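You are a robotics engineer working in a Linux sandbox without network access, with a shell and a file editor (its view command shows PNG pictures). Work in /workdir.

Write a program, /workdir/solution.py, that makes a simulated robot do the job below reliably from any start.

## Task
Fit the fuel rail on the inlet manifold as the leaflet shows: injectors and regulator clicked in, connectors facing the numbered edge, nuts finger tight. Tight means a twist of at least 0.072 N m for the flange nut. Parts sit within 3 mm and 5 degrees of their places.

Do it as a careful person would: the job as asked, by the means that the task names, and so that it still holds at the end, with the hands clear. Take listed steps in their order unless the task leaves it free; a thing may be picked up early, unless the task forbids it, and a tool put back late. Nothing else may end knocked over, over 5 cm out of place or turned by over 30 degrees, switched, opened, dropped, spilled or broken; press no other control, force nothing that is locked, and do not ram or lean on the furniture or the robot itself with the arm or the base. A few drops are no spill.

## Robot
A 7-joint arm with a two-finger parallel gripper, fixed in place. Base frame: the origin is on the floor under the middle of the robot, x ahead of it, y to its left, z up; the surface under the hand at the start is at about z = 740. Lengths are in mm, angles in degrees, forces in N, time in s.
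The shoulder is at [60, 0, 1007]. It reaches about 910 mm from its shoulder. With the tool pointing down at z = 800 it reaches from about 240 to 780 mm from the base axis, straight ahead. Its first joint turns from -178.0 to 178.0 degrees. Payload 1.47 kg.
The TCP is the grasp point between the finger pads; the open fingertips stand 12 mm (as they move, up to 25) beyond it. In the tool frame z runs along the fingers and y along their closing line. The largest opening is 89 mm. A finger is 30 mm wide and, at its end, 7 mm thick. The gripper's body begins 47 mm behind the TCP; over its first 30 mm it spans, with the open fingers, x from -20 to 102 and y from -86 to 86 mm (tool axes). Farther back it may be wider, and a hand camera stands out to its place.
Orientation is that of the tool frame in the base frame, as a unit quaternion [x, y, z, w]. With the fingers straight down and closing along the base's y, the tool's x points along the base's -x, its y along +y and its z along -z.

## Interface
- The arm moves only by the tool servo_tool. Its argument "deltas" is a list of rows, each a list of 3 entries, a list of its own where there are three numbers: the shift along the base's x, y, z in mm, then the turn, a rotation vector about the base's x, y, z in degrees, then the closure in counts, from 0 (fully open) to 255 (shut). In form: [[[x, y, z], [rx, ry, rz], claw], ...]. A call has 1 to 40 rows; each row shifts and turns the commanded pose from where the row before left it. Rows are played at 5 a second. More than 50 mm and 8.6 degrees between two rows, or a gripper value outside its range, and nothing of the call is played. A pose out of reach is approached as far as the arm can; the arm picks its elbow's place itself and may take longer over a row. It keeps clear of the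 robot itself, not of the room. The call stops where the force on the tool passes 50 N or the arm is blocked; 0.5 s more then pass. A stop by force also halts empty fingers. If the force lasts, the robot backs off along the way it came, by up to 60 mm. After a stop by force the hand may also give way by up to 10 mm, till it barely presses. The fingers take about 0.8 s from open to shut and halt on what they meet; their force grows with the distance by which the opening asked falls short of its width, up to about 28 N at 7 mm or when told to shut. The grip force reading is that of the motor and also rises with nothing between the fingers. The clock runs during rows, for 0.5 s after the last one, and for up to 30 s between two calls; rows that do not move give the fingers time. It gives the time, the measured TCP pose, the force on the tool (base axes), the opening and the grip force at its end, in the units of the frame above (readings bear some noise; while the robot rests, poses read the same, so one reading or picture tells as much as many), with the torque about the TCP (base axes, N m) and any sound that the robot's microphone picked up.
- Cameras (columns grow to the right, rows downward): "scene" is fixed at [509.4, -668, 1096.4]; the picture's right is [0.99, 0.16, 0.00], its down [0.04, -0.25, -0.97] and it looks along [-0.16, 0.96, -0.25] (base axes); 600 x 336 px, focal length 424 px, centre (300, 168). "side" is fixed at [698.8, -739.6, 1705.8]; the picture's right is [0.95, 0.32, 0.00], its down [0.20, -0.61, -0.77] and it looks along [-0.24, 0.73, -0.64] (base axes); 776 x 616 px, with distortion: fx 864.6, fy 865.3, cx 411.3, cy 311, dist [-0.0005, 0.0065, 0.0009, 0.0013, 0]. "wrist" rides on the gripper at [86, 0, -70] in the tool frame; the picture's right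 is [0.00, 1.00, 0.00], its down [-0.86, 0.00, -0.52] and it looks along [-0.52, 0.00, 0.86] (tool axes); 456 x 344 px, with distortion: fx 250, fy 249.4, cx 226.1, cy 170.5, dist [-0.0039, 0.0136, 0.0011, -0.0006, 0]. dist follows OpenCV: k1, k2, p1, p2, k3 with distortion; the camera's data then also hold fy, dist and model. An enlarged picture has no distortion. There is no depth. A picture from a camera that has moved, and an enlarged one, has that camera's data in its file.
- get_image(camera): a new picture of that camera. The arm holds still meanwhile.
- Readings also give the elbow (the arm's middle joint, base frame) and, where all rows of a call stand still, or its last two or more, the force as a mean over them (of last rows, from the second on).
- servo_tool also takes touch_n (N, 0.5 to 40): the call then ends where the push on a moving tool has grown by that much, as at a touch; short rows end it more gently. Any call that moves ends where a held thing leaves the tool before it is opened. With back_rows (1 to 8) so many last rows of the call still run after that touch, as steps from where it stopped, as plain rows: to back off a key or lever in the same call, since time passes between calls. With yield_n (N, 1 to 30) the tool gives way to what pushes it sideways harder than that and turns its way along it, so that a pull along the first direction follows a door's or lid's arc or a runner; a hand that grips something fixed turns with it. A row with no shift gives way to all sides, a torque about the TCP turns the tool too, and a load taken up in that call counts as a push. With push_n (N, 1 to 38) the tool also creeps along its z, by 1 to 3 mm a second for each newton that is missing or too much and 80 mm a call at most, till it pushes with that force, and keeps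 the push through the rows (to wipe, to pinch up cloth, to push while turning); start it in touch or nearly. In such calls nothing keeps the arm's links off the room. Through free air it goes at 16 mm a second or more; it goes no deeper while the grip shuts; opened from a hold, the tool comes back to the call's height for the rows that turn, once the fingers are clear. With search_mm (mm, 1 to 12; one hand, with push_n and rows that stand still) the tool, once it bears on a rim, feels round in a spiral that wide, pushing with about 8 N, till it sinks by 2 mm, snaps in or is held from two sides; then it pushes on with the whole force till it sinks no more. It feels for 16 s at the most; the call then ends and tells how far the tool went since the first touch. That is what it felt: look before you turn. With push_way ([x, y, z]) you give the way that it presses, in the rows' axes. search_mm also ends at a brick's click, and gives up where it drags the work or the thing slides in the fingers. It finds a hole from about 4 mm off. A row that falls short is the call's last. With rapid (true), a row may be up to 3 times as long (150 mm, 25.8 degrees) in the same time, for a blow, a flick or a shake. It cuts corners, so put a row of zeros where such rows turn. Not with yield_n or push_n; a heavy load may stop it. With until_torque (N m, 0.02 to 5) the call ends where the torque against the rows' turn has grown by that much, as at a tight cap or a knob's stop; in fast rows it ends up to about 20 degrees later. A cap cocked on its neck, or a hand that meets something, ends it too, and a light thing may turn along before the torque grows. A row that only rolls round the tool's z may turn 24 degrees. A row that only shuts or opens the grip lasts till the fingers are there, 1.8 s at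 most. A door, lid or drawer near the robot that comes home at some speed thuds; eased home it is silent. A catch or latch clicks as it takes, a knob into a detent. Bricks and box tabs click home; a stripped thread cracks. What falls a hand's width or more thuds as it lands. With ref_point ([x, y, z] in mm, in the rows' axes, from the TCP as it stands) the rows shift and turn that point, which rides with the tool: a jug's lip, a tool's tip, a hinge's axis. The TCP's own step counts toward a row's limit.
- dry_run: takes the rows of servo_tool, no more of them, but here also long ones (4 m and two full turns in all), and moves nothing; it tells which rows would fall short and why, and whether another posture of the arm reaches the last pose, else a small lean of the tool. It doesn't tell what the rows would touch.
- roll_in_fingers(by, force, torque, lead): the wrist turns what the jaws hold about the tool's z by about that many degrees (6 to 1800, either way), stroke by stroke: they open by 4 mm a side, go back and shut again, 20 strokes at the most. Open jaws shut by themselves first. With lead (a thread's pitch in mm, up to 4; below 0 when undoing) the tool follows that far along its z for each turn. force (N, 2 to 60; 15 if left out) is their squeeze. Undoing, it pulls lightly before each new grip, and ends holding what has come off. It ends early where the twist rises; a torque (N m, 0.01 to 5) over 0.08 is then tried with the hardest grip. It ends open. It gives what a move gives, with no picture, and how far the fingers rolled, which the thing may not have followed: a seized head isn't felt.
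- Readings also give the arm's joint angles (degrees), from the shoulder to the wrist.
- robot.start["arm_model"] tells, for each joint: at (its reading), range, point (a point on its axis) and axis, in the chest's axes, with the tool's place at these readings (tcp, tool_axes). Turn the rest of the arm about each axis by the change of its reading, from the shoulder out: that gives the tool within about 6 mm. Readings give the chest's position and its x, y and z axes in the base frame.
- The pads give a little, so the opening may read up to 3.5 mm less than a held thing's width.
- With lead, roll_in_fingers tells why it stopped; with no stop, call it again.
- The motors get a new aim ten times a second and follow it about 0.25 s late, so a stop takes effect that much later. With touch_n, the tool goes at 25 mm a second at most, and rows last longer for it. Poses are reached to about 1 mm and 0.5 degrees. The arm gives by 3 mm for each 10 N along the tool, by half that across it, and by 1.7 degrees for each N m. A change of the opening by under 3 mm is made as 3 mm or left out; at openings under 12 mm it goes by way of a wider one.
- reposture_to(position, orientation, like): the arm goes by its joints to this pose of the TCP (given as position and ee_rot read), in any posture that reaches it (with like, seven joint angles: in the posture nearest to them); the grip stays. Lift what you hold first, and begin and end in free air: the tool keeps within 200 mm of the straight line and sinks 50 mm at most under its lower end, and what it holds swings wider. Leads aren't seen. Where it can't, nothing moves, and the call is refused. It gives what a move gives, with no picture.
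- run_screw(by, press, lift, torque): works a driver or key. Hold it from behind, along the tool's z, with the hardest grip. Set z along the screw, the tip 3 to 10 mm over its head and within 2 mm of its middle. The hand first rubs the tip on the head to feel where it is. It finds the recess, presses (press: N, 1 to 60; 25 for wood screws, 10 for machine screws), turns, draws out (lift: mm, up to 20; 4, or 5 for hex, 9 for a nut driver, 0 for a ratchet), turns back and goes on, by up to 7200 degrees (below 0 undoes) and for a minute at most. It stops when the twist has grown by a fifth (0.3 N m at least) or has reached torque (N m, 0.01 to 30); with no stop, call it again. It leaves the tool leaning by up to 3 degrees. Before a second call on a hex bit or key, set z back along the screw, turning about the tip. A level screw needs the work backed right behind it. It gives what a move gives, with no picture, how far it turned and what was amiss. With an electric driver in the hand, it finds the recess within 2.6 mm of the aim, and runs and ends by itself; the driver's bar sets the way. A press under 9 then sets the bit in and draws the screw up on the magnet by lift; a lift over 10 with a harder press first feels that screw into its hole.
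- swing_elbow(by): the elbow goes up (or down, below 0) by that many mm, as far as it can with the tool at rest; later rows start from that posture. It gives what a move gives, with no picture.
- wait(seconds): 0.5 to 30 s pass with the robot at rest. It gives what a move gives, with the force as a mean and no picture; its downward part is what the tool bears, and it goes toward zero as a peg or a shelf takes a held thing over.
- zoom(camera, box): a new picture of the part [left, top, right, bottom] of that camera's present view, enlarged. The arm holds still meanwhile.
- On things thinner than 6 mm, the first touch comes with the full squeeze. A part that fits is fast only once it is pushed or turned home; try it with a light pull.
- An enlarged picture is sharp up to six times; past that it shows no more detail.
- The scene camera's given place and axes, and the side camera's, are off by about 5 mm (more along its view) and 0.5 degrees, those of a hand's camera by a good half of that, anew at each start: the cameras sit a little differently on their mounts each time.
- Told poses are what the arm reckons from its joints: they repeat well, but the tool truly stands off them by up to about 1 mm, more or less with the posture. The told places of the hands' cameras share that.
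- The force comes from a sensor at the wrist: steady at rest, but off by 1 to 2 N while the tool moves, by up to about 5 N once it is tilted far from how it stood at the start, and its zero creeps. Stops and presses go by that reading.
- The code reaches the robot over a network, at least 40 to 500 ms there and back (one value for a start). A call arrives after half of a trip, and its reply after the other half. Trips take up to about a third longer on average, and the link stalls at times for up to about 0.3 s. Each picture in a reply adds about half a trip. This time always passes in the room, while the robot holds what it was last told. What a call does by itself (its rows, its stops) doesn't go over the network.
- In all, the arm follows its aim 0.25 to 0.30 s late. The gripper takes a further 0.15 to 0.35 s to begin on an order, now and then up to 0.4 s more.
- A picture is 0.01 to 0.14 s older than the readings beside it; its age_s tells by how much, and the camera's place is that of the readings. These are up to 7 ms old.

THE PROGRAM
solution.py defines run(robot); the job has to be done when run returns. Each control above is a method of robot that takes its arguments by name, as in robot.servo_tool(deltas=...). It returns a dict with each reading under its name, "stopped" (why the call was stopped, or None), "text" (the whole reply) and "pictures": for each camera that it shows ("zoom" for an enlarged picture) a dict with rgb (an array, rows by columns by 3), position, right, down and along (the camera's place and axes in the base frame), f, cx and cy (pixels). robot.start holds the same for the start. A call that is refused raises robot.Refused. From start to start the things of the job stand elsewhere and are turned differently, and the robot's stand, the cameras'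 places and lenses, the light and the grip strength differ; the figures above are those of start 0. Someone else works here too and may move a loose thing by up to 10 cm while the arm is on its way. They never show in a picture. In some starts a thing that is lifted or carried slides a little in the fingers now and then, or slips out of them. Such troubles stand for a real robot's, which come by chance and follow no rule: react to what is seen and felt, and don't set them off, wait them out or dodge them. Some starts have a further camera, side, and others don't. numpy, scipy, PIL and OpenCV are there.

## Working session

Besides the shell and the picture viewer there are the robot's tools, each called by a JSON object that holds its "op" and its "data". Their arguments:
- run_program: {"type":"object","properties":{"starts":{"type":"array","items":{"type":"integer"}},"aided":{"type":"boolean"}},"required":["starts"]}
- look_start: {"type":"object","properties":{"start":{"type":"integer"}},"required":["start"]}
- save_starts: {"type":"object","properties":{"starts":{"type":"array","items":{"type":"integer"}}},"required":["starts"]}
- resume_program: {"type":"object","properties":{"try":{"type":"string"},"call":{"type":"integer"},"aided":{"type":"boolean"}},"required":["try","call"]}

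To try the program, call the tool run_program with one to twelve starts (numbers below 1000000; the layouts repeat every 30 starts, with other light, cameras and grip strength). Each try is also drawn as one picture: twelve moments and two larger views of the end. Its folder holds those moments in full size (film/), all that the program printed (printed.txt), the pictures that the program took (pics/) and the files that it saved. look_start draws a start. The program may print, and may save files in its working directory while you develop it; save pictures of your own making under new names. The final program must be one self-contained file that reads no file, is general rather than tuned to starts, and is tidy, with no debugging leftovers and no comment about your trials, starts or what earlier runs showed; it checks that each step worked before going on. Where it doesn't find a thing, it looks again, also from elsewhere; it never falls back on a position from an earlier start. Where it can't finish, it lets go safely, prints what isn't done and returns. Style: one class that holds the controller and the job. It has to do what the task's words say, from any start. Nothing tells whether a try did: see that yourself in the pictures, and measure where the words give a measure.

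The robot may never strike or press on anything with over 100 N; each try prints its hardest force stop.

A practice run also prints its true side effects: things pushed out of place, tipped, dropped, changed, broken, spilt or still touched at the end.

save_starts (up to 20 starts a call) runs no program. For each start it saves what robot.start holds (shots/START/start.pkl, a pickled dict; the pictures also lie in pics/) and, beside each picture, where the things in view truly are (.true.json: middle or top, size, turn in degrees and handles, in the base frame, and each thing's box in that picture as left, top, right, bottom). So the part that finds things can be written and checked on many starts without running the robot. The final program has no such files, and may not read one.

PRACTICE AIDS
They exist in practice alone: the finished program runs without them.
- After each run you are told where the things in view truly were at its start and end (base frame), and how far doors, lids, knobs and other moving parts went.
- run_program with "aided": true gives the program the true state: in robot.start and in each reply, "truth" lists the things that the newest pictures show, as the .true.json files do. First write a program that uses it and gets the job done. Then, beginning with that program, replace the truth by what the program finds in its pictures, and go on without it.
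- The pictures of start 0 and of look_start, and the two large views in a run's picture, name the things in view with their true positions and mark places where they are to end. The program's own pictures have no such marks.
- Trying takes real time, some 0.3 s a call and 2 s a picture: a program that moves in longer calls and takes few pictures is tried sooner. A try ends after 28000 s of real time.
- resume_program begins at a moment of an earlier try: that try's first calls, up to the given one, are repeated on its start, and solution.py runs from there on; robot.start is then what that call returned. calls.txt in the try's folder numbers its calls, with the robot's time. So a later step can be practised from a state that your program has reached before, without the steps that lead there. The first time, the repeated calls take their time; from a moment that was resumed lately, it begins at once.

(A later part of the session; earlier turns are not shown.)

```bash
cd /workdir && sed -n 1,450p job.py
```

```text
"""Fits the fuel rail on the inlet manifold: injectors, spacers, rail, nuts, regulator.

Lengths are in mm and angles in degrees. A pose is a 4 x 4 matrix in the base frame.
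Everything is found and measured with the wrist camera.
"""
import re
from itertools import product
from types import SimpleNamespace as Record

import cv2
import numpy as np
from numpy.linalg import inv, norm
from scipy.optimize import least_squares
from scipy.sparse.csgraph import dijkstra
from scipy.spatial.transform import Rotation


# ---------------------------------------------------------------- geometry

def shift(x=0.0, y=0.0, z=0.0):
    x, y, z = np.broadcast_arrays(x, y, z)
    pose = np.tile(np.eye(4), x.shape + (1, 1))
    pose[..., :3, 3] = np.stack([x, y, z], -1)
    return pose


def turn(x=0.0, y=0.0, z=0.0):
    """The rotation with this rotation vector."""
    vector = np.stack(np.broadcast_arrays(x, y, z), -1)
    pose = np.tile(np.eye(4), vector.shape[:-1] + (1, 1))
    matrices = Rotation.from_rotvec(vector.reshape(-1, 3), degrees=True).as_matrix()
    pose[..., :3, :3] = matrices.reshape(vector.shape + (3,))
    return pose


def frame(x, y, z, origin=(0, 0, 0)):
    pose = np.eye(4)
    pose[:3] = np.column_stack([x, y, z, origin])
    return pose


def apply(pose, points):
    points = np.asarray(points, float)
    if points.ndim == 1:
        return pose[..., :3, :3] @ points + pose[..., :3, 3]
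    return points @ np.swapaxes(pose[..., :3, :3], -1, -2) + pose[..., None, :3, 3]


def spin(start, goal):
    """The rotation vector that leads from one pose's orientation to another's."""
    relative = goal[..., :3, :3] @ np.swapaxes(start[..., :3, :3], -1, -2)
    return Rotation.from_matrix(relative).as_rotvec(degrees=True)


def unit(vector):
    return vector / (norm(vector, axis=-1, keepdims=True) + 1e-12)


def heading(vector):
    return np.degrees(np.arctan2(vector[..., 1], vector[..., 0]))


def wrap(angle):
    return (angle + 180) % 360 - 180


def ramp(value, low, high):
    return np.clip((value - low) / (high - low), 0, 1)


def downward(yaw, lean=0.0):
    """The tool pointing down with its camera toward yaw, its tip leaning the same way."""
    return turn(z=yaw) @ turn(y=-np.asarray(lean, float)) @ turn(x=180)


# ---------------------------------------------------------------- shapes

def box(colour, x, y, z, pose=np.eye(4)):
    limits = np.array([x, y, z], float)
    return Record(colour=colour, round=False, half=np.ptp(limits, axis=1) / 2,
                  pose=pose @ shift(*limits.mean(1)), corners=apply(pose, list(product(x, y, z))))


def rod(colour, z, radius, pose=np.eye(4), top=None, sides=32):
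    """A cylinder along z, or a cone if its top has another radius."""
    radii = (radius, radius if top is None else top)
    angles = np.linspace(0, 2 * np.pi, sides, endpoint=False)
    corners = [(r * np.cos(a), r * np.sin(a), h) for r, h in zip(radii, z) for a in angles]
    return Record(colour=colour, round=True, half=np.array([max(radii), (z[1] - z[0]) / 2]),
                  pose=pose @ shift(z=np.mean(z)), corners=apply(pose, corners))


def distance(solid, pose, columns):
    """How far points, given as columns, lie outside a solid of a thing that has this pose."""
    back = inv(pose @ solid.pose)
    local = back[:3, :3] @ columns + back[:3, 3:]
    if solid.round:
        local = np.array([norm(local[:2], axis=0), local[2]])
    excess = abs(local) - solid.half[:, None]
    return norm(np.maximum(excess, 0), axis=0) + np.minimum(excess.max(0), 0)


TABLE = 740.0
UP = np.array([0.0, 0.0, 1.0])

# The manifold's frame lies on the table under the middle of the row of bosses: x runs from
# boss 1 to boss 4 and -y points at the numbered edge. A fitted part has the same axes.
BOSSES = [np.array([x, 0, 45]) for x in (-144.75, -48.25, 48.25, 144.75)]
STUDS = [np.array([x, 32.2, 133.5]) for x in (-96.5, 96.5)]
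POST_TOP, SPACER_TOP, TAB_TOP = 94.0, 114.0, 119.0
PILOT, PITCH = 7.2, 1.25  # how far a nut slides on before its thread takes, and the thread's pitch
TWIST = 0.12  # N m: finger tight, with a margin
TABS = [np.array([x, 32.2, 32]) for x in (-96.5, 96.5)]
SOCKET = np.array([169.3, 0, 44])
RAIL_SEAT = (0, 0, SPACER_TOP - 26)

SHAPES = {
    'injector': [
        rod('grey', (0, 3), 4.9, top=6.25), rod('grey', (3, 12.6), 6.25), rod('grey', (12.6, 27.3), 10.5),
        rod('green', (27.3, 44.4), 10.5), rod('green', (44.4, 50.1), 10.5, top=5.8),
        rod('green', (50.1, 61.4), 5.8), rod('black', (61.4, 63.5), 7), rod('green', (63.5, 67), 5.7),
        box('green', (-7.45, 7.45), (-5.75, 5.75), (8, 26.1), shift(z=32.1) @ turn(x=62.4))],
    'regulator': [
        rod('gold', (0, 11), 6.1), rod('gold', (11, 16), 6.5, top=18.8), rod('gold', (16, 26), 18.8),
        rod('gold', (26, 30.5), 21), rod('gold', (30.5, 43), 18.7), rod('gold', (43, 45), 18.7, top=16),
        rod('gold', (45, 48.5), 16, top=3), rod('gold', (48.5, 61.5), 2.5)],
    'spacer': [rod('grey', (0, 20), 9.5)],
    'nut': [rod('grey', (0, 2), 8.2), rod('grey', (2, 10), 6.9)],
    'rail': [
        box('red', (-189, 185), (-11, 11), (12, 32)),
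        rod('red', (32, 44), 11, shift(SOCKET[0])),
        rod('inlet', (189, 216), 5, shift(z=22) @ turn(y=-90)),
        *[rod('red', (0, 12), 10.5, shift(x)) for x, _, _ in BOSSES],
        *[box('red', (x - 11, x + 11), (11, y), (26, 32)) for x, y, _ in TABS],
        *[rod('red', (26, 32), 11, shift(x, y)) for x, y, _ in TABS]],
    'injector block': [box('wood', (-62, 62), (-58, 58), (0, 22))],
    'regulator block': [box('wood', (-40, 40), (-40, 40), (0, 22))],
    'leaflet': [
        box('paper', (-210, 210), (0, 3), (0, 306), turn(x=-30)),
        box('foot', (-210, 210), (3, 193), (0, 2))],
    'manifold': [
        box('blue', (-222, 222), (-33, 101), (0, 8)), box('cast', (-193, 193), (-19, 72), (8, 20)),
        box('cast', (-183, 183), (118, 127), (30, 101)),
        *[rod('cast', (8, 12), 5, shift(x, y)) for x in (-213, 213) for y in (-23, 91)],
        *[rod('cast', (20, z), 13.3, shift(x)) for x, _, z in BOSSES],
        *[rod('cast', (20, 72), 19, shift(x, 40)) for x, _, _ in BOSSES],
        *[rod('cast', (32, 137), 20, shift(x, 0, 65) @ turn(x=-90)) for x, _, _ in BOSSES],
        *[rod('cast', (20, POST_TOP), 8, shift(x, y)) for x, y, _ in STUDS],
        *[rod('cast', (POST_TOP, z), 4, shift(x, y)) for x, y, z in STUDS]]}
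CORNERS = {kind: np.vstack([s.corners for s in solids]) for kind, solids in SHAPES.items()}
BOUNDS = {kind: box(None, *zip(points.min(0), points.max(0))) for kind, points in CORNERS.items()}
MIDDLE = {kind: (points.min(0) + points.max(0)) / 2 for kind, points in CORNERS.items()}
MIDDLE['injector'][1] = MIDDLE['rail'][1] = 0
RADIUS = {kind: norm(points - MIDDLE[kind], axis=1).max() for kind, points in CORNERS.items()}

# How each kind is searched for: how many there are, its colours, the height at which these
# lie, the turns to try and the ways in which it can rest.
UPRIGHT = [np.eye(4)]
LOOKS = {
    'manifold': Record(count=1, tries=3, colours=['blue'], height=8, yaws=range(0, 360, 3), rests=UPRIGHT),
    'injector block': Record(count=1, tries=4, colours=['wood'], height=22, yaws=range(0, 180, 6), rests=UPRIGHT),
    'regulator block': Record(count=1, tries=4, colours=['wood'], height=22, yaws=range(0, 90, 6), rests=UPRIGHT),
    'rail': Record(count=1, tries=3, colours=['red'], height=28, yaws=range(0, 360, 3),
                   rests=[turn(), turn(x=-38), turn(x=90), turn(y=-1.9) @ turn(x=180)]),
    'regulator': Record(count=1, tries=3, colours=['gold'], height=21, yaws=range(0, 360, 12),
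                        rests=[turn(y=tilt) for tilt in (90, 51, 133, 0, 180)]),
    'injector': Record(count=4, tries=8, colours=['green', 'grey'], height=11, yaws=range(0, 360, 10),
                       rests=[turn(y=90) @ turn(z=-roll) for roll in (0, 55, 90, 125, 180)] + [turn(x=62)])}

# On an end, nuts and spacers are told apart by the height and the radius of their bore's mouth.
TINY = {'spacer': (20, 5.5), 'nut': (10, 4.4)}

# On their side, they are known by their edges: the height of the axis, the score that counts as
# a find, and prisms (from, to, radius, facets that face up, weight).
ON_SIDE = {'spacer': (9.5, 0.5, [(0, 20, 9.5, 12, 1)]),
           'nut': (6.6, 0.4, [(0, 1.3, 8.2, 12, 0.25), (1.3, 10, 7.6, 3, 1)])}

# Where the fingers can pinch each kind: a point and the closing directions in its own frame,
# its width there, and what it costs to choose that pinch.
AROUND = turn(z=np.arange(0, 360, 15))[:, :3, 0]
NEAR_X, NEAR_Y = (turn(z=np.add.outer((0, 180), (0, -5, 5, -10, 10)).ravel())[:, :3, axis] for axis in (0, 1))
Y, Z = np.eye(3)[1:]
ANY_YAW = turn(z=np.arange(0, 360, 30))
PINCHES = {
    'injector': [((0, -8.2, 39), NEAR_Y, 37.4, 0), ((0, 0, 31), NEAR_X, 21, 0),
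                 ((0, 0, 20), AROUND, 21, 6), ((0, 0, 33.5), [Z, -Z], 67, 8), ((0, 0, 56), AROUND, 12, 14)],
    'regulator': [((0, 0, 28.3), AROUND, 42, 0), ((0, 0, 30.75), [Z, -Z], 61.5, 14)],
    'spacer': [((0, 0, 13), AROUND, 19, 0)],
    'nut': [((0, 0, 7), AROUND, 13.8, 0), ((0, 0, 8.2), AROUND, 13.8, 6), ((0, 0, 1), AROUND, 16.4, 10)],
    'rail': [((x, 0, 22), [Y, -Y], 22, abs(x) / 6) for x in (0, -20, 20, -45, 45)]
            + [((0, 0, 13), [Y, -Y], 22, 4), ((0, 10, 22), [Z, -Z], 20, 0)]}

# The holes of the injector block, and the radius of every hole that a part plugs into.
HOLES = [(4 + x, y, 22) for x in (-30, 30) for y in (-29, 29)]
BORE = 7.5

# The parts that plug in, and how deep they go.
DEPTHS = {'injector': 12.6, 'regulator': 10.5}


def thing(kind, pose, fixed=False):
    return Record(kind=kind, pose=pose, fixed=fixed, score=1.0, doubt=0.0, moves=0, askew=False)


def middle(item):
    return apply(item.pose, MIDDLE[item.kind])


def resting(kind, attitude):
    """The pose of a thing that rests on z = 0 in this attitude, its middle over the origin."""
    pose = attitude @ shift(*-MIDDLE[kind])
    return shift(z=-apply(pose, CORNERS[kind])[:, 2].min()) @ pose


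# ---------------------------------------------------------------- the hand

FULL_GAP = 88.8
SWIVEL = 99  # the first joint's limit, which keeps the arm off the pole on its stand
STEEPEST = 75  # the tool's greatest lean near the table
STILL = [(np.zeros(3), np.zeros(3))]
CAMERA = frame([0, 1, 0], [-0.8562, 0, -0.5166], [-0.5166, 0, 0.8562], [86, 0, -70])


def jiggle():
    """Rows that circle and twist a little, and end where they began."""
    steps = np.arange(37)
    size = ramp(np.minimum(steps, steps[::-1]), 0, 6)
    shifts = 1.3 * size[:, None] * turn(z=40 * steps)[:, :3, 0]
    twists = 0.6 * np.outer(size * np.sin(steps * np.pi / 6), UP)
    return list(zip(np.diff(shifts, axis=0), np.diff(twists, axis=0)))


def fingertip(gap):
    """How far the fingertips stand beyond the TCP."""
    return np.sqrt(55 ** 2 - (gap / 2 - 8.9) ** 2) - 30.04


def hand_balls(gap):
    """Balls (x, y, z, radius) in the tool's frame that cover the hand."""
    tip, inner = fingertip(gap), gap / 2
    finger = [(x, inner + 3.5, tip - 3.5 - back, 4) for x in np.linspace(-11.5, 11.5, 5)
              for back in np.linspace(0, 33, 7)]
    finger += [(x, inner + 9, tip - 12.5 - back, 5) for x in (-3.5, 3.5) for back in range(0, 29, 7)]
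    finger += [(x, inner + 11.5, tip - 46, 8) for x in (-8, 0, 8)]
    knuckle = (inner + 20, tip - 58)
    elbow = (np.interp(gap, (19, 47, 89), (52, 64, 78)), -np.interp(gap, (19, 47, 89), (50, 58, 74)))
    finger += [(0, y, z, 12) for y, z in np.linspace(knuckle, elbow, 4)]
    finger += [(0, y, z, 15) for y, z in np.linspace(elbow, (45, -100), 4)[1:]]
    body = [(x, y, -59, 14) for x in (-12, 12) for y in np.linspace(-38, 38, 5)]
    body += [(0, y, -92, 33) for y in (-22, 22)] + [(0, y, -135, 46) for y in (-10, 10)]
    body += [(0, 0, -180, 50), (0, 0, -225, 52)] + [(-45, y, z, 15) for y in (-7, 7) for z in (-91, -103, -116)]
    body += [(91, 0, -83, 24), (70, 0, -95, 15), (50, 0, -106, 15)]
    return np.vstack([finger, np.array(finger) * [1, -1, 1, 1], body])


def headroom(tool, gap):
    """How far the hand stays above the table."""
    balls = hand_balls(gap)
    return (apply(tool, balls[:, :3])[:, 2] - balls[:, 3]).min() - TABLE


def part_balls(kind):
    """Balls (x, y, z, radius) in a part's frame that cover it."""
    balls = []
    for solid in SHAPES[kind]:
        half = solid.half[[0, 0, 1]] if solid.round else solid.half
        longest = half.argmax()
        radius = np.sort(half)[1]
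        for along in np.linspace(-1, 1, int(half[longest] / radius) * 2 - 1) * (half[longest] - radius):
            balls.append([*apply(solid.pose, np.eye(3)[longest] * along), radius + 2])
    return np.array(balls)


# ---------------------------------------------------------------- pictures

def project(view, points):
    local = (np.asarray(points, float) - view.pose[:3, 3]) @ view.pose[:3, :3]
    return local[..., :2] / np.maximum(local[..., 2:], 5) * view.f + view.centre


def sample(image, view, points):
    """The image's values where a list or a grid of points appears in the view."""
    pixels = project(view, points).astype(np.float32)
    values = cv2.remap(image, np.atleast_2d(pixels[..., 0]), np.atleast_2d(pixels[..., 1]), cv2.INTER_LINEAR)
    return values.reshape(pixels.shape[:-1])


def paint(image, pixels, value):
    hull = cv2.convexHull(np.round(np.clip(pixels, -3e4, 3e4) * 8).astype(np.int32))
    cv2.fillConvexPoly(image, hull, value, shift=3)


def table_colour(pictures):
    pixels = np.vstack([cv2.blur(rgb.astype(np.float32), (5, 5)).reshape(-1, 3) for rgb in pictures])
    red, green, blue = pixels.T
    dull_green = (green > 1.1 * red) & (green < 1.5 * red) & (green > 1.1 * blue) & (green > 35)
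    return np.median(pixels[dull_green], axis=0) if dull_green.any() else np.median(pixels, axis=0)


def classify(rgb, table):
    """For each colour, a map from 0 to 1. The table's colour sets the white balance."""
    balanced = cv2.GaussianBlur(rgb.astype(np.float32), (0, 0), 0.7) * np.float32([64, 80, 70] / table)
    logs = np.log(balanced + 3)
    a, b = logs[..., 0] - logs[..., 1], logs[..., 2] - logs[..., 1]
    grey = ramp(np.hypot(a, b), 0.19, 0.09)
    return {'green': np.maximum(ramp(a, -0.35, -0.65), ramp(a, -0.25, -0.35) * ramp(balanced[..., 1] - balanced[..., 0], 28, 44)),
            'red': ramp(a, 0.3, 0.55),
            'gold': ramp(b, -0.4, -0.62) * ramp(a, -0.2, -0.05),
            'wood': ramp(a - b, 0.1, 0.26) * ramp(a, -0.02, 0.08) * ramp(a, 0.45, 0.35) * ramp(b, -0.5, -0.4),
            'blue': ramp(b - a, 0.08, 0.24) * ramp(b, 0, 0.06),
            'table': ramp(np.hypot(a + 0.2, b + 0.12), 0.16, 0.1) * ramp(balanced[..., 1], 25, 35),
            'grey': grey, 'paper': ramp(a, -0.14, -0.06) * ramp(balanced.mean(2), 62, 82),
            'light': balanced.mean(2),
            'green tint': -a, 'grey tint': a, 'red tint': a, 'gold tint': a - 2 * b}


def mosaic(views, masks, colours, grid):
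    """Colour maps over a level grid of points, from the views that look down most steeply."""
    total = np.full(grid.shape[:2], 1e-9, np.float32)
    maps = {colour: np.zeros_like(total) for colour in colours}
    for view, mask in zip(views, masks):
        weight = sample(mask, view, grid) * unit(view.pose[:3, 3] - grid)[..., 2].astype(np.float32) ** 20
        total += weight
        for colour in colours:
            maps[colour] += weight * sample(view.maps[colour], view, grid)
    return {colour: maps[colour] / total for colour in colours}


def level_grid(centre, half, step):
    offsets = np.arange(-round(half / step), round(half / step) + 1) * step
    x, y = np.meshgrid(offsets, offsets)
    return centre + np.stack([x, y, 0 * x], -1)


def stencil(kind, pose, step):
    """For each colour of a thing seen from above: weights, positive on it and negative around it."""
    rim = max(2, round(np.clip(RADIUS[kind] / 8, 4, 12) / step))
    half = int(RADIUS[kind] / step) + rim
    labels = np.zeros((2 * half + 1,) * 2, np.uint8)
    colours = LOOKS[kind].colours
    for solid in sorted(SHAPES[kind], key=lambda s: (pose @ s.pose)[2, 3]):
        label = colours.index(solid.colour) + 1 if solid.colour in colours else 0
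        paint(labels, apply(pose, solid.corners)[:, :2] / step + half, label)
    weights = {}
    for label, colour in enumerate(colours, 1):
        inside = np.float32(labels == label)
        around = cv2.dilate(inside, cv2.getStructuringElement(cv2.MORPH_ELLIPSE, (2 * rim + 1,) * 2)) - inside
        weights[colour] = (inside / inside.sum() - around / around.sum()) / (1 if label == 1 else 4)
    return weights


def outline(view, item, colours):
    """Points on the visible outline of a thing's colours, with their outward normals."""
    eye = view.pose[:3, 3]
    labels = np.zeros_like(view.seen)
    edges = {colour: [] for colour in colours}
    for solid in sorted(SHAPES[item.kind], key=lambda s: -norm((item.pose @ s.pose)[:3, 3] - eye)):
        corners = apply(item.pose, solid.corners)
        pixels = project(view, corners)
        paint(labels, pixels, colours.index(solid.colour) + 1 if solid.colour in colours else 0)
        if solid.colour in colours:
            starts = corners[cv2.convexHull(np.float32(pixels), returnPoints=False)[:, 0]]
            sides = np.roll(starts, -1, 0) - starts
            normals = unit(np.cross(sides, starts - eye))
            normals *= np.sign(((starts - corners.mean(0)) * normals).sum(1))[:, None]
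            marks = np.concatenate([[0], np.cumsum(norm(sides, axis=1))])
            along = np.arange(0, marks[-1], np.clip(RADIUS[item.kind] / 40, 0.7, 3))
            index = np.searchsorted(marks, along, 'right') - 1
            points = starts[index] + unit(sides[index]) * (along - marks[index])[:, None]
            edges[solid.colour].append(np.hstack([points, normals[index]]))
    for label, colour in enumerate(colours, 1):
        points, normals = np.hsplit(np.vstack(edges[colour]), 2)
        margin = normals * max(0.8, 1.5 * norm(middle(item) - eye) / view.f)
        own = np.float32(labels == label)
        keep = (sample(own, view, points - margin) > 0.5) & (sample(own, view, points + margin) < 0.5)
        keep &= np.minimum(sample(view.open, view, points + margin), sample(view.open, view, points - margin)) > 0.9
        if keep.any():
            yield colour, points[keep], normals[keep]


def colour_edges(profiles):
    """Where along each profile a colour map ends, and how clearly."""
    sums = np.cumsum(profiles - 0.5, axis=1) - 0.002 * abs(np.arange(41) - 20)
    peak = sums.max(1)
    return sums.argmax(1) + 0.5, ramp(peak, 0, 4) * ramp(peak - sums[:, -1], 0, 4)


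def tint_edges(profiles):
    """Where along each profile a tint falls most steeply, and how clearly."""
    fall = -np.gradient(cv2.GaussianBlur(profiles, (9, 3), 1.5), axis=1) * np.hanning(61)[10:-10]
    crest = np.maximum(fall - 0.6 * fall.max(1, keepdims=True), 0) + 1e-9
    return crest @ np.arange(41) / crest.sum(1), ramp(fall.max(1), 0.004, 0.02)


def fit(item, views, slack, reach=6.0, axes=np.eye(4), colours=None, sharp=False):
    """Moves a thing's pose until its outline lies on the colour edges, and scores the result.

    slack: how far it may be off along and about the three axes. sharp: for close views.
    """
    colours = colours or LOOKS[item.kind].colours
    basis = np.kron(np.eye(2), axes[:3, :3])
    stiffness = np.diag(1 / np.square(slack))
    moved = np.zeros(6)
    item.score = 0.0
    for span in np.geomspace(reach, max(1.5, reach / 5), 9):
        centre = middle(item)
        rows, errors, weights, scores = [], [], [], []
        for view in views:
            pixel = norm(centre - view.pose[:3, 3]) / view.f
            steps = np.linspace(-1, 1, 41) * max(span, 2.5 * pixel)
            for colour, points, normals in outline(view, item, colours):
                profiles = sample(view.maps[colour + ' tint' * sharp], view, points[:, None] + normals[:, None] * steps[:, None])
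                edges, quality = tint_edges(profiles) if sharp else colour_edges(profiles)
                share = 1.0 if colour == colours[0] else 0.3
                rows.append(np.hstack([normals, np.radians(np.cross(points - centre, normals))]) @ basis)
                errors.append(np.interp(edges, np.arange(41), steps))
                inliers = quality / (1 + (errors[-1] / (0.4 * steps[-1])) ** 2)
                weights.append(share * inliers / (0.5 + pixel) ** 2)
                if share == 1:
                    scores.append(inliers if sharp else profiles[:, :18].mean(1) - profiles[:, 23:].mean(1))
        if not scores:
            break
        rows, errors, weights = np.vstack(rows), np.concatenate(errors), np.concatenate(weights)
        step = np.linalg.solve(rows.T * weights @ rows + stiffness, rows.T @ (weights * errors) - stiffness @ moved)
        moved += step
        step = basis @ step
        item.pose = shift(*(centre + step[:3])) @ turn(*step[3:]) @ shift(*-centre) @ item.pose
        item.score = float(np.concatenate(scores).mean())
    return item


def settle(item, views):
    """Fits a lying part closely, and lets it rest on the table where it nearly does."""
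    fit(item, views, (5, 5, 3, 10, 10, 20), 2.5, sharp=True)
    axis, centre = item.pose[:3, 2], middle(item)
    if abs(axis[2]) < 0.08:
        level = turn(*np.degrees(axis[2]) * np.cross(UP, axis))
        item.pose = shift(*centre) @ level @ shift(*-centre) @ item.pose
        fit(item, views, (5, 5, 3, 10, 0.01, 20), 2.0, turn(z=heading(axis)), sharp=True)
    hover = apply(item.pose, CORNERS[item.kind])[:, 2].min() - TABLE
    if abs(hover) < 4:
        item.pose = shift(z=-hover) @ item.pose


def evidence(item, views):
    """How many more pixels of a thing's main colour than of others lie where its pose puts that colour."""
    total = 0.0
    colour = LOOKS[item.kind].colours[0]
    for view in views:
        mask = np.zeros_like(view.open)
```

```bash
cd /workdir && sed -n 450,880p job.py
```

```text
        mask = np.zeros_like(view.open)
        for solid in sorted(SHAPES[item.kind], key=lambda s: -norm((item.pose @ s.pose - view.pose)[:3, 3])):
            paint(mask, project(view, apply(item.pose, solid.corners)), float(solid.colour == colour))
        total += (mask * view.open * (view.maps[colour] - 0.35)).sum()
    return total


def spots(maps, step):
    """Maps of how much each point looks like a nut or a spacer on the table, and how bright it is."""
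    def around(image, radius):
        offsets = np.int32(np.round(radius / step * turn(z=np.arange(16) * 22.5)[:, :2, 0]))
        return np.array([np.roll(image, offset, (0, 1)) for offset in offsets])

    light, tint = (cv2.GaussianBlur(image, (0, 0), 1 / step) for image in (np.log(maps['light'] + 5), maps['grey tint']))
    scores = []
    for radius in (3, 6):
        brighter = around(light, radius) - around(light, 14)
        contrast = np.minimum(abs(brighter), 0.4) + 3 * np.clip(around(tint, radius) - around(tint, 14), 0, 0.25)
        scores.append(np.sort(contrast, axis=0)[4] * ramp(around(maps['grey'], radius).mean(0), 0.2, 0.7))
    bare = around(maps['table'] + maps['wood'] + maps['blue'] + 0.3 * maps['grey'], 15).mean(0)
    return np.mean(scores, axis=0) * ramp(bare, 0.15, 0.55), brighter.mean(0)


def ring(view, centre, radius, reach, sign=1):
    """The centre of a level circle near a point, or None. sign: 1 if it is darker inside, else -1."""
    step = 0.15
    grid = level_grid(centre, radius + reach + 1.5, step)
    light = view.maps['light']
    image = cv2.GaussianBlur(np.log(sample(light, view, grid) + 10), (0, 0), 1.2)
    slopes = np.gradient(image)[::-1]
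    strength = np.hypot(*slopes)
    offsets = level_grid(np.zeros(3), radius + 1, step)
    band = np.exp(-0.5 * ((norm(offsets, axis=2) - radius) / 0.3) ** 2)
    kernels = np.float32(unit(offsets) * band[..., None] / band.sum())
    votes = sign * sum(cv2.matchTemplate(np.float32(slopes[i] / (strength + np.percentile(strength, 90) + 1e-6)),
                                         kernels[..., i].copy(), cv2.TM_CCORR) for i in (0, 1))
    row, column = np.array(np.unravel_index(votes.argmax(), votes.shape)) + len(offsets) // 2
    centre = grid[row, column]
    spokes = turn(z=np.arange(0, 360, 4))[:, :3, 0]
    design = np.column_stack([spokes[:, :2], np.ones(len(spokes))])
    steps = np.linspace(-0.9, 0.9, 45)
    for _ in range(2):
        profile = sample(light, view, centre + spokes[:, None] * (radius + steps)[:, None])
        rise = np.maximum(sign * np.gradient(profile, axis=1), 0)
        rise = np.maximum(rise - rise.max(1, keepdims=True) / 2, 0) + 1e-9
        edges = rise @ steps / rise.sum(1)
        weights = np.ones(len(edges))
        for _ in range(8):
            answer = np.linalg.lstsq(design * weights[:, None], edges * weights, rcond=None)[0]
            errors = edges - design @ answer
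            weights = 1 / np.sqrt(1 + (errors / 0.08) ** 2)
        centre, radius = centre + [answer[0], answer[1], 0], radius + answer[2]
    whole = sample(view.seen, view, centre + spokes * radius).mean() > 0.7
    return centre if whole and votes.max() > 0.2 and np.median(abs(errors)) < 0.15 else None


def on_side(kind, views, point, floor):
    """The nut or spacer on its side that best explains the edges near a point. From a score of 1 it is a find."""
    height, enough, prisms = ON_SIDE[kind]
    marks, weights = [], []
    for start, end, radius, facets, weight in prisms:
        first, last = (apply(turn(z=np.linspace(90, 270, facets + 1)), (radius, 0, z)) for z in (start, end))
        lengthwise = list(zip(first, last))[::1 if facets == 3 else facets]
        for a, b in [*zip(first, first[1:]), *zip(last, last[1:]), *lengthwise]:
            marks += [(mark, mark + (b - a) / 99) for mark in np.linspace(a, b, round(2 * norm(b - a)), endpoint=False)]
            weights += [weight] * (len(marks) - len(weights))
    marks, weights = np.array(marks), np.array(weights)[:, None] / sum(weights)
    step, size = 0.4, 40
    centre = np.array([point[0], point[1], floor + height])
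    grid = level_grid(centre, 36, step)
    poses = shift(*centre) @ turn(z=np.arange(0, 360, 6)) @ turn(y=90) @ shift(*-MIDDLE[kind])
    scores = np.zeros((len(poses), *np.subtract(grid.shape[:2], 2 * size)))
    for view in views:
        down, right = np.gradient(cv2.GaussianBlur(np.log(sample(view.maps['light'], view, grid) + 10), (0, 0), 0.8), step)
        slopes = (right + 1j * down) ** 2 / (right ** 2 + down ** 2 + 0.08 ** 2)
        slopes = cv2.GaussianBlur(np.float32(np.dstack([slopes.real, slopes.imag])), (0, 0), 0.8)
        eye = view.pose[:3, 3]
        for pose, score in zip(poses, scores):
            rays = apply(pose, marks) - eye
            points, ahead = np.swapaxes(eye - centre + rays * (centre[2] - eye[2]) / rays[..., 2:], 0, 1)
            columns, rows = np.clip(np.int32(np.round(points[:, :2].T / step)) + size, 0, 2 * size)
            template = np.zeros((2 * size + 1, 2 * size + 1, 2), np.float32)
            np.add.at(template, (rows, columns), -weights * turn(z=2 * heading(ahead - points))[:, :2, 0])
            score += cv2.matchTemplate(slopes, template, cv2.TM_CCORR) / len(views)
    best, row, column = np.unravel_index(scores.argmax(), scores.shape)
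    item = thing(kind, shift(*grid[row + size, column + size] - centre) @ poses[best])
    item.score = scores.max() / enough
    return item


class FuelRailJob:
    """The controller and the job. A step that goes wrong raises RuntimeError and is tried again."""

    def __init__(self, robot):
        self.robot = robot
        self.troubles = (RuntimeError, ValueError, cv2.error, robot.Refused)
        self.arm = {key: np.array(value, float) for key, value in robot.start['arm_model'].items()}
        self.chest = np.array(robot.start['chest position'])
        self.shoulder = self.chest + self.arm['point'][0]
        self.lens = robot.start['pictures']['wrist']
        self.mount = np.eye(4)
        self.table = self.bench = self.manifold = self.held = self.slipped_at = None
        self.things, self.mirages, self.misses = [], [], []
        self.claw = self.tries = 0
        self.clicked = False
        self.note(robot.start)

    # ------------------------------------------------------------ the arm and its room

    def note(self, reply):
        self.reply = reply
        self.tool = shift(*reply['position'])
        self.tool[:3, :3] = Rotation.from_quat(reply['ee_rot']).as_matrix()
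        self.gap = reply['finger_gap']
        for sound in re.findall('snap|click|pop', str(reply.get('heard'))):
            self.clicked = sound != 'pop'
        if self.held and self.held.firm and (abs(self.gap - self.held.width) > 2.5 or 'left the tool' in str(reply['stopped'])):
            self.held.firm, self.slipped_at = False, self.tool[:3, 3]
            raise RuntimeError(f'the {self.held.kind} slipped')
        return reply['stopped']

    def bearing(self, point):
        return heading(point - self.shoulder)

    def polar(self, bearing, radius, height):
        """The shift to a point given around the arm's first joint."""
        angle = np.radians(bearing)
        return shift(self.shoulder[0] + radius * np.cos(angle), self.shoulder[1] + radius * np.sin(angle), height)

    def forward(self, joints):
        """Tool poses, joint points and joint axes for rows of joint angles."""
        link = np.tile(shift(*self.chest), (len(joints), 1, 1))
        points, axes = [], []
        for angles, point, axis in zip((joints - self.arm['at']).T, self.arm['point'], unit(self.arm['axis'])):
            points.append(apply(link, point))
            axes.append(link[:, :3, :3] @ axis)
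            link = link @ shift(*point) @ turn(*np.outer(axis, angles)) @ shift(*-point)
        return link @ frame(*self.arm['tool_axes'], self.arm['tcp']), np.stack(points, 1), np.stack(axes, 1)

    def solve(self, poses):
        """Joint angles with the elbow up, and how strained they are (infinite out of reach)."""
        joints = np.tile([0.0, 20, 0, 105, 0, 60, 0], (len(poses), 1))
        joints[:, 0] = self.bearing(poses[:, :3, 3])
        yaws = heading(np.stack([poses[:, 0, 0] - poses[:, 1, 1], poses[:, 1, 0] + poses[:, 0, 1]], -1))
        joints[:, 6] = wrap(joints[:, 0] - yaws)
        for step in range(24):
            tools, points, axes = self.forward(joints)
            error = np.hstack([(poses - tools)[:, :3, 3] / 300, np.radians(spin(tools, poses))])
            columns = np.concatenate([np.cross(axes, tools[:, None, :3, 3] - points) / 300, axes], 2)
            jacobian = np.swapaxes(columns, 1, 2)
            change = np.zeros_like(joints)
            change[:, 2] = -0.4 * np.radians(joints[:, 2]) * (step < 17)
            wanted = error[..., None] - jacobian @ change[..., None]
            change += (columns @ np.linalg.solve(jacobian @ columns + 1e-3 * np.eye(6), wanted))[..., 0]
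            joints += np.degrees(change / np.maximum(1, abs(change).max(1, keepdims=True) / 0.35))
        joints[:, 6] = wrap(joints[:, 6])
        swivel, roll, twist = abs(joints[:, [0, 4, 6]].T)
        elbow, wrist = joints[:, 3], joints[:, 5]
        strain = 6 * (ramp(elbow, 135, 178) + ramp(elbow, 35, 15) + ramp(wrist, 45, 15) + ramp(roll, 60, 120))
        strain += 4 * ramp(twist, 130, 165) + 8 * ramp(twist, 160, 170) + twist / 90 + 6 * ramp(swivel, 85, SWIVEL)
        fine = (norm(error, axis=1) < 0.004) & (15 < elbow) & (elbow < 173) & (15 < wrist) & (wrist < 150)
        return joints, np.where(fine & (swivel < SWIVEL) & (roll < 120) & (twist < 174), strain, np.inf)

    def room(self, points, radii, things):
        """How far each ball stays from the things, up to 30 mm."""
        columns, radii = points.reshape(-1, 3).T.copy(), np.broadcast_to(radii, points.shape[:-1]).ravel()
        room = np.full(len(radii), 30.0)
        for item in things:
            near = np.flatnonzero(distance(BOUNDS[item.kind], item.pose, columns) < radii + 30)
            if len(near):
                close = columns[:, near]
                least = np.min([distance(solid, item.pose, close) for solid in SHAPES[item.kind]], axis=0)
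                room[near] = np.minimum(room[near], least - radii[near])
        return room.reshape(points.shape[:-1])

    def others(self, item):
        return [other for other in self.things if other is not item]

    def clearance(self, poses, gap, things, laden=False):
        """The room left around the hand, and if laden around what it holds, at each pose."""
        balls = hand_balls(gap)
        if laden and self.held:
            load = part_balls(self.held.kind)
            balls = np.vstack([balls, np.column_stack([apply(self.held.grip, load[:, :3]), load[:, 3]])])
        points = apply(poses, balls[:, :3])
        above = points[..., 2] - balls[:, 3] - TABLE + np.where(balls[:, 3] < 6, 8, 0)
        return np.minimum(self.room(points, balls[:, 3], things), above).min(1)

    def arm_clearance(self, joints):
        _, points, _ = self.forward(joints)
        centres = np.swapaxes(np.linspace(points[:, 3], points[:, 4], 6), 0, 1)
        return np.minimum(self.room(centres, 65, self.things), centres[..., 2] - 65 - TABLE).min(1)

    def way_out(self, tools, gap, things, aslant=False):
        """For each pose, the shift to where the hand stands free, and the least room on that way.

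        The way leads straight up or, if aslant and there is more room so, back along the fingers.
        """
        shifts, rooms = np.zeros((len(tools), 3)), np.zeros(len(tools))
        for ways in (np.tile(UP, (len(tools), 1)), -tools[:, :3, 2])[:1 + aslant]:
            between_pads = abs((ways * tools[:, :3, 1]).sum(1)) < 0.2
            going = np.flatnonzero((rooms < 8) & (between_pads | (not aslant)))
            lengths, least = np.zeros((2, len(tools)))
            least[going] = 30
            for length in (8, 18, 30, 42, 60, 80, 105):
                poses = shift(*length * ways[going].T) @ tools[going]
                if length > 40:
                    within = np.isfinite(self.solve(poses)[1])
                    going, poses = going[within], poses[within]
                room = self.clearance(poses, gap, things)
                lengths[going], least[going] = length, np.minimum(least[going], room)
                going = going[(room > rooms[going]) & ((length < 40) | (room < 14))]
                if not len(going):
                    break
            better = (least > rooms) & (lengths > 40)
            shifts[better], rooms[better] = (ways * lengths[:, None])[better], least[better]
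        return shifts, rooms

    def rate(self, poses, gap, things, costs=0.0, most=40, enter=None):
        """What each pose costs for tight room and strain. The cheapest are judged, the rest cost infinity.

        enter: the hand must also be free to come to it, 'straight' from above or 'aslant'.
        """
        costs, rated = costs + np.zeros(len(poses)), np.full(len(poses), np.inf)
        wanted = np.flatnonzero(np.isfinite(costs))
        room = self.clearance(poses[wanted], gap, things)
        costs[wanted] += np.where(room > 0.5, 12 * ramp(room, 6, 0.5) + 2 * ramp(room, 20, 6), np.inf)
        order = np.argsort(costs)[:np.isfinite(costs).sum()]
        for first in range(0, len(order), 100):
            batch = order[first:first + 100]
            joints, strain = self.solve(poses[batch])
            rated[batch] = np.where(self.arm_clearance(joints) > 10, costs[batch] + strain, np.inf)
            batch = batch[np.isfinite(rated[batch])]
            if enter and len(batch):
                room = self.way_out(poses[batch], gap, things, enter == 'aslant')[1]
                rated[batch] += np.where(room > 1, 3 * ramp(room, 10, 5) + 12 * ramp(room, 5, 1), np.inf)
            if np.isfinite(rated).sum() >= most:
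                break
        return rated

    # ------------------------------------------------------------ moving

    def play(self, rows, **options):
        """Plays rows of (shift, turn) as far as the arm reaches, and tells why they stopped, if they did."""
        for first in range(0, len(rows), 40):
            deltas = [[np.float64(move).tolist(), np.float64(twist).tolist(), self.claw]
                      for move, twist in rows[first:first + 40]]
            stopped = self.note(self.robot.servo_tool(deltas=deltas, **options))
            if stopped or any('out of reach' in key for key in self.reply):
                return stopped
        return None

    def follow(self, path, step=40.0, **options):
        rows, here = [], self.tool
        for goal in path:
            move, twist = (goal - here)[:3, 3], spin(here, goal)
            count = int(max(norm(move) / step, norm(twist) / 8)) + 1
            rows += [(move / count, twist / count)] * count
            here = goal
        return self.play(rows + STILL, **options)

    def set_gap(self, gap):
        self.claw = int(np.clip(round(255 * (1 - gap / FULL_GAP)), 0, 255))
        self.play(STILL)

    def spread(self, gap):
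        """Sets the empty hand's opening, and first goes up if the fingers would meet something."""
        sweep = np.linspace(self.gap, gap, int(abs(gap - self.gap) / 12) + 2)[1:]
        if abs(gap - self.gap) > 2 and min(self.clearance(self.tool[None], g, self.things)[0] for g in sweep) < 5:
            self.travel(self.lookout(self.bearing(self.tool[:3, 3])))
        self.set_gap(gap)

    def lower(self, depth, force, step=1.0):
        """Goes down until a touch of this force, and tells whether there was one."""
        count = int(np.ceil(abs(depth) / step))
        return self.play([(-UP * depth / count, 0 * UP)] * count + STILL, touch_n=force) is not None

    def move_by(self, offset):
        goal = shift(*offset) @ self.tool
        stopped = self.follow([goal], step=15)
        if stopped and 'blocked' in stopped:
            self.reposture(goal)
        elif stopped:
            raise RuntimeError(f'stopped on the way out: {stopped}')

    def rise(self, height):
        self.move_by(height * UP)

    def route(self, goal):
        """The shortest clear path to a pose, by way of raised and sidelong poses where they are needed."""
        stops = [self.tool, goal]
        for end in stops[:2]:
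            bearing = self.bearing(end[:3, 3])
            yaw = bearing - np.clip(self.solve(end[None])[0][0, 6], -120, 120)
            stops += [shift(z=rise) @ end for rise in (25, 50, 90, 140, 200, 270)] + [end @ shift(z=-70)]
            stops += [shift(*end[:3, 3] + 90 * UP) @ downward(heading(end[:3, 0]))]
            stops += [shift(*side) @ end for side in apply(turn(z=bearing + np.arange(90, 271, 45)), (100, 0, 10))]
            stops += [self.polar(bearing, 420, z) @ downward(yaw) for z in (920, 1000, 1090)]
        stops = np.array(stops)
        joints, strain = self.solve(stops)
        strain[:2] = 0
        lengths = norm(stops[:, None, :3, 3] - stops[:, :3, 3], axis=2) + 20 + strain + strain[:, None]
        if self.held:
            loads = apply(inv(self.manifold.pose), apply(stops @ self.held.grip, MIDDLE[self.held.kind]))
            x, y, _ = np.linspace(loads[:, None], loads[None], 20).T
            lengths *= 1 + 3 * ((abs(x) < 235) & (-45 < y) & (y < 140)).mean(2)
        end_room = self.clearance(stops[:2], self.gap, self.things, True) - 2
        legs = {}

        def leg(a, b):
            straight = norm(stops[a, :2, 3] - stops[b, :2, 3]) < 1 and norm(spin(stops[a], stops[b])) < 1
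            count = int(max(abs(joints[a] - joints[b]).max() / 3, norm((stops[a] - stops[b])[:3, 3]) / 15)) + 2
            angles = np.linspace(joints[a], joints[b], count)
            path = self.forward(angles)[0]
            path[:, 2, 3] = np.linspace(stops[a, 2, 3], stops[b, 2, 3], count)
            path[-1] = stops[b]
            needed = np.full(count, 22.0)
            for end, room in zip(stops, end_room):
                away = norm((path - end)[:, :2, 3], axis=1) + abs(spin(path, end)).max(1)
                needed = np.minimum(needed, room + away / 6)
            if (self.clearance(path, self.gap, self.things, True) < needed).any() or self.arm_clearance(angles).min() < 5:
                lengths[a, b] = np.inf
            return path[-1:] if straight else path[::-2][::-1]

        while True:
            before = dijkstra(lengths, indices=0, return_predecessors=True)[1]
            if before[1] < 0:
                raise RuntimeError('no clear way for the hand')
            steps = [(before[1], 1)]
            while steps[0][0]:
                steps.insert(0, (before[steps[0][0]], steps[0][0]))
            legs.update({step: leg(*step) for step in steps if step not in legs})
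            if all(np.isfinite(lengths[step]) for step in steps):
                return [pose for step in steps for pose in legs[step]]

    def travel(self, goal, mend=True):
        """Goes to a pose by a clear path, and mends the posture if the elbow has drifted to the side."""
        stopped = self.follow(self.route(goal), step=30 if self.held else 48)
        if stopped:
            raise RuntimeError(f'stopped on the way: {stopped}')
        swivel, shoulder, drift = self.reply['joint angles'][:3]
        if abs(drift) > (20 if abs(swivel) < 88 else 6) and not self.held:
            if goal[2, 3] > 1000:
                self.reposture(goal)
            elif abs(drift) > 45 and mend:
                self.travel(self.lookout(self.bearing(goal[:3, 3])))
                self.travel(goal, mend=False)
            elif abs(shoulder) > 12:
                self.note(self.robot.swing_elbow(by=150))
        if norm((goal - self.tool)[:3, 3]) > 5 or norm(spin(self.tool, goal)) > 3:
            raise RuntimeError('the arm fell short')

    def reposture(self, goal):
        """Moves by the joints to a pose, into the plain posture with the elbow up."""
        self.note(self.robot.reposture_to(position=goal[:3, 3].tolist(),
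                                          orientation=Rotation.from_matrix(goal[:3, :3]).as_quat().tolist(),
                                          like=self.solve(goal[None])[0][0].tolist()))

    def lookout(self, bearing):
        """A pose high over the table from which the camera looks outward."""
        bearing = np.clip(bearing, 6 - SWIVEL, SWIVEL - 6)
        return self.polar(bearing, 460, 1085) @ downward(bearing, 28)

    # ------------------------------------------------------------ seeing

    def picture(self, point=None, half=None):
        """A view from the wrist camera, enlarged to half mm around a point if one is given."""
        size = np.array(self.lens['rgb'].shape[1::-1], float)
        centre, extent = size / 2, size / 2
        if point is not None:
            local = apply(inv(self.tool @ CAMERA), point)
            extent = extent * np.clip(self.lens['f'] * half / local[2] / extent[1], 1 / 6, 1)
            centre = local[:2] / local[2] * self.lens['f'] + [self.lens['cx'], self.lens['cy']]
            centre = np.clip(centre, extent, size - extent)
        shot = self.robot.zoom(camera='wrist', box=[*map(float, centre - extent), *map(float, centre + extent)])
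        return self.develop(shot['pictures']['zoom'], self.tool, self.gap)

    def develop(self, picture, tool, gap):
        """A view: the picture's colour maps, its camera and where the hand doesn't cover it."""
        told = frame(picture['right'], picture['down'], picture['along'], picture['position'])
        view = Record(rgb=picture['rgb'], told=told, pose=told @ self.mount, f=picture['f'],
                      centre=np.array([picture['cx'], picture['cy']]),
                      seen=np.ones(picture['rgb'].shape[:2], np.float32))
        balls = hand_balls(gap)
        centres = apply(tool, balls[:, :3])
        depths = apply(inv(view.pose), centres)[:, 2]
        for pixel, depth, radius in zip(project(view, centres), depths, balls[:, 3]):
            if depth > 40 and radius < 20:
                cv2.circle(view.seen, np.int32(pixel).tolist(), int((radius + 5) * view.f / depth), 0, -1)
        view.open = view.seen
        if self.table is not None:
            view.maps = classify(view.rgb, self.table)
        return view

    def all_of(self, kind, fixed=False):
        return [item for item in self.things if item.kind == kind and item.fixed == fixed]

    def uncovered(self, view, kind):
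        """Where in the view a thing of this kind could show, and nothing known could be taken for it."""
        mask = view.seen.copy()
        for item in self.things:
            alike = 'block' in item.kind if 'block' in kind else kind in TINY and item.kind in ('injector', 'regulator', 'rail', 'leaflet')
            for solid in SHAPES[item.kind] if item.fixed or item.kind != kind else ():
                corners = apply(item.pose, solid.corners)
                if alike or (item.fixed and (corners[:, 2].max() > TABLE + 30 or kind == 'leaflet')):
                    paint(mask, project(view, corners), 0)
        return cv2.erode(mask, np.ones((3, 3), np.uint8))

    def find_leaflet(self, views):
        """The leaflet stands behind the manifold, with paper inside its border and none outside."""
        edge = [(x, 0, 0) for x in range(-200, 201, 25)] + [(x, 0, z) for x in (-210, 210) for z in range(10, 150, 20)]
        inward = np.array([(0, 0, 1) if z == 0 else (-np.sign(x), 0, 0) for x, _, z in edge])
        inner = apply(turn(x=-30), edge + 7 * inward)
        outer = np.where(inward[:, 2:] > 0, np.array(edge) - [0, 9, 0], apply(turn(x=-30), edge - 9 * inward))
        x, y, yaw = np.array(list(product(range(-300, 301, 12), range(120, 381, 8), range(-45, 46, 3)))).T
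        poses = self.manifold.pose @ shift(x, y) @ turn(z=yaw)
        scores = np.zeros(len(poses))
        for view in views:
            view.open = self.uncovered(view, 'leaflet')
            signed = (view.maps['paper'] - 0.5) * view.open
            for batch in np.array_split(np.arange(len(poses)), 8):
                inside, outside = (sample(signed, view, apply(poses[batch], points)) for points in (inner, outer))
                scores[batch] += np.minimum(inside, -outside).sum(1) + (inside - outside).sum(1) / 2
        leaflet = thing('leaflet', poses[scores.argmax()], fixed=True)
        return fit(leaflet, views, (20, 20, 0.05, 0.01, 0.01, 10), reach=12, colours=['paper'])

    def in_sight(self, item, views):
        corners = apply(item.pose, CORNERS[item.kind])
        return np.max([sample(view.seen, view, corners) for view in views], axis=0).mean() > 0.9

    def search(self, kind, views, centre, half, floor=TABLE):
```

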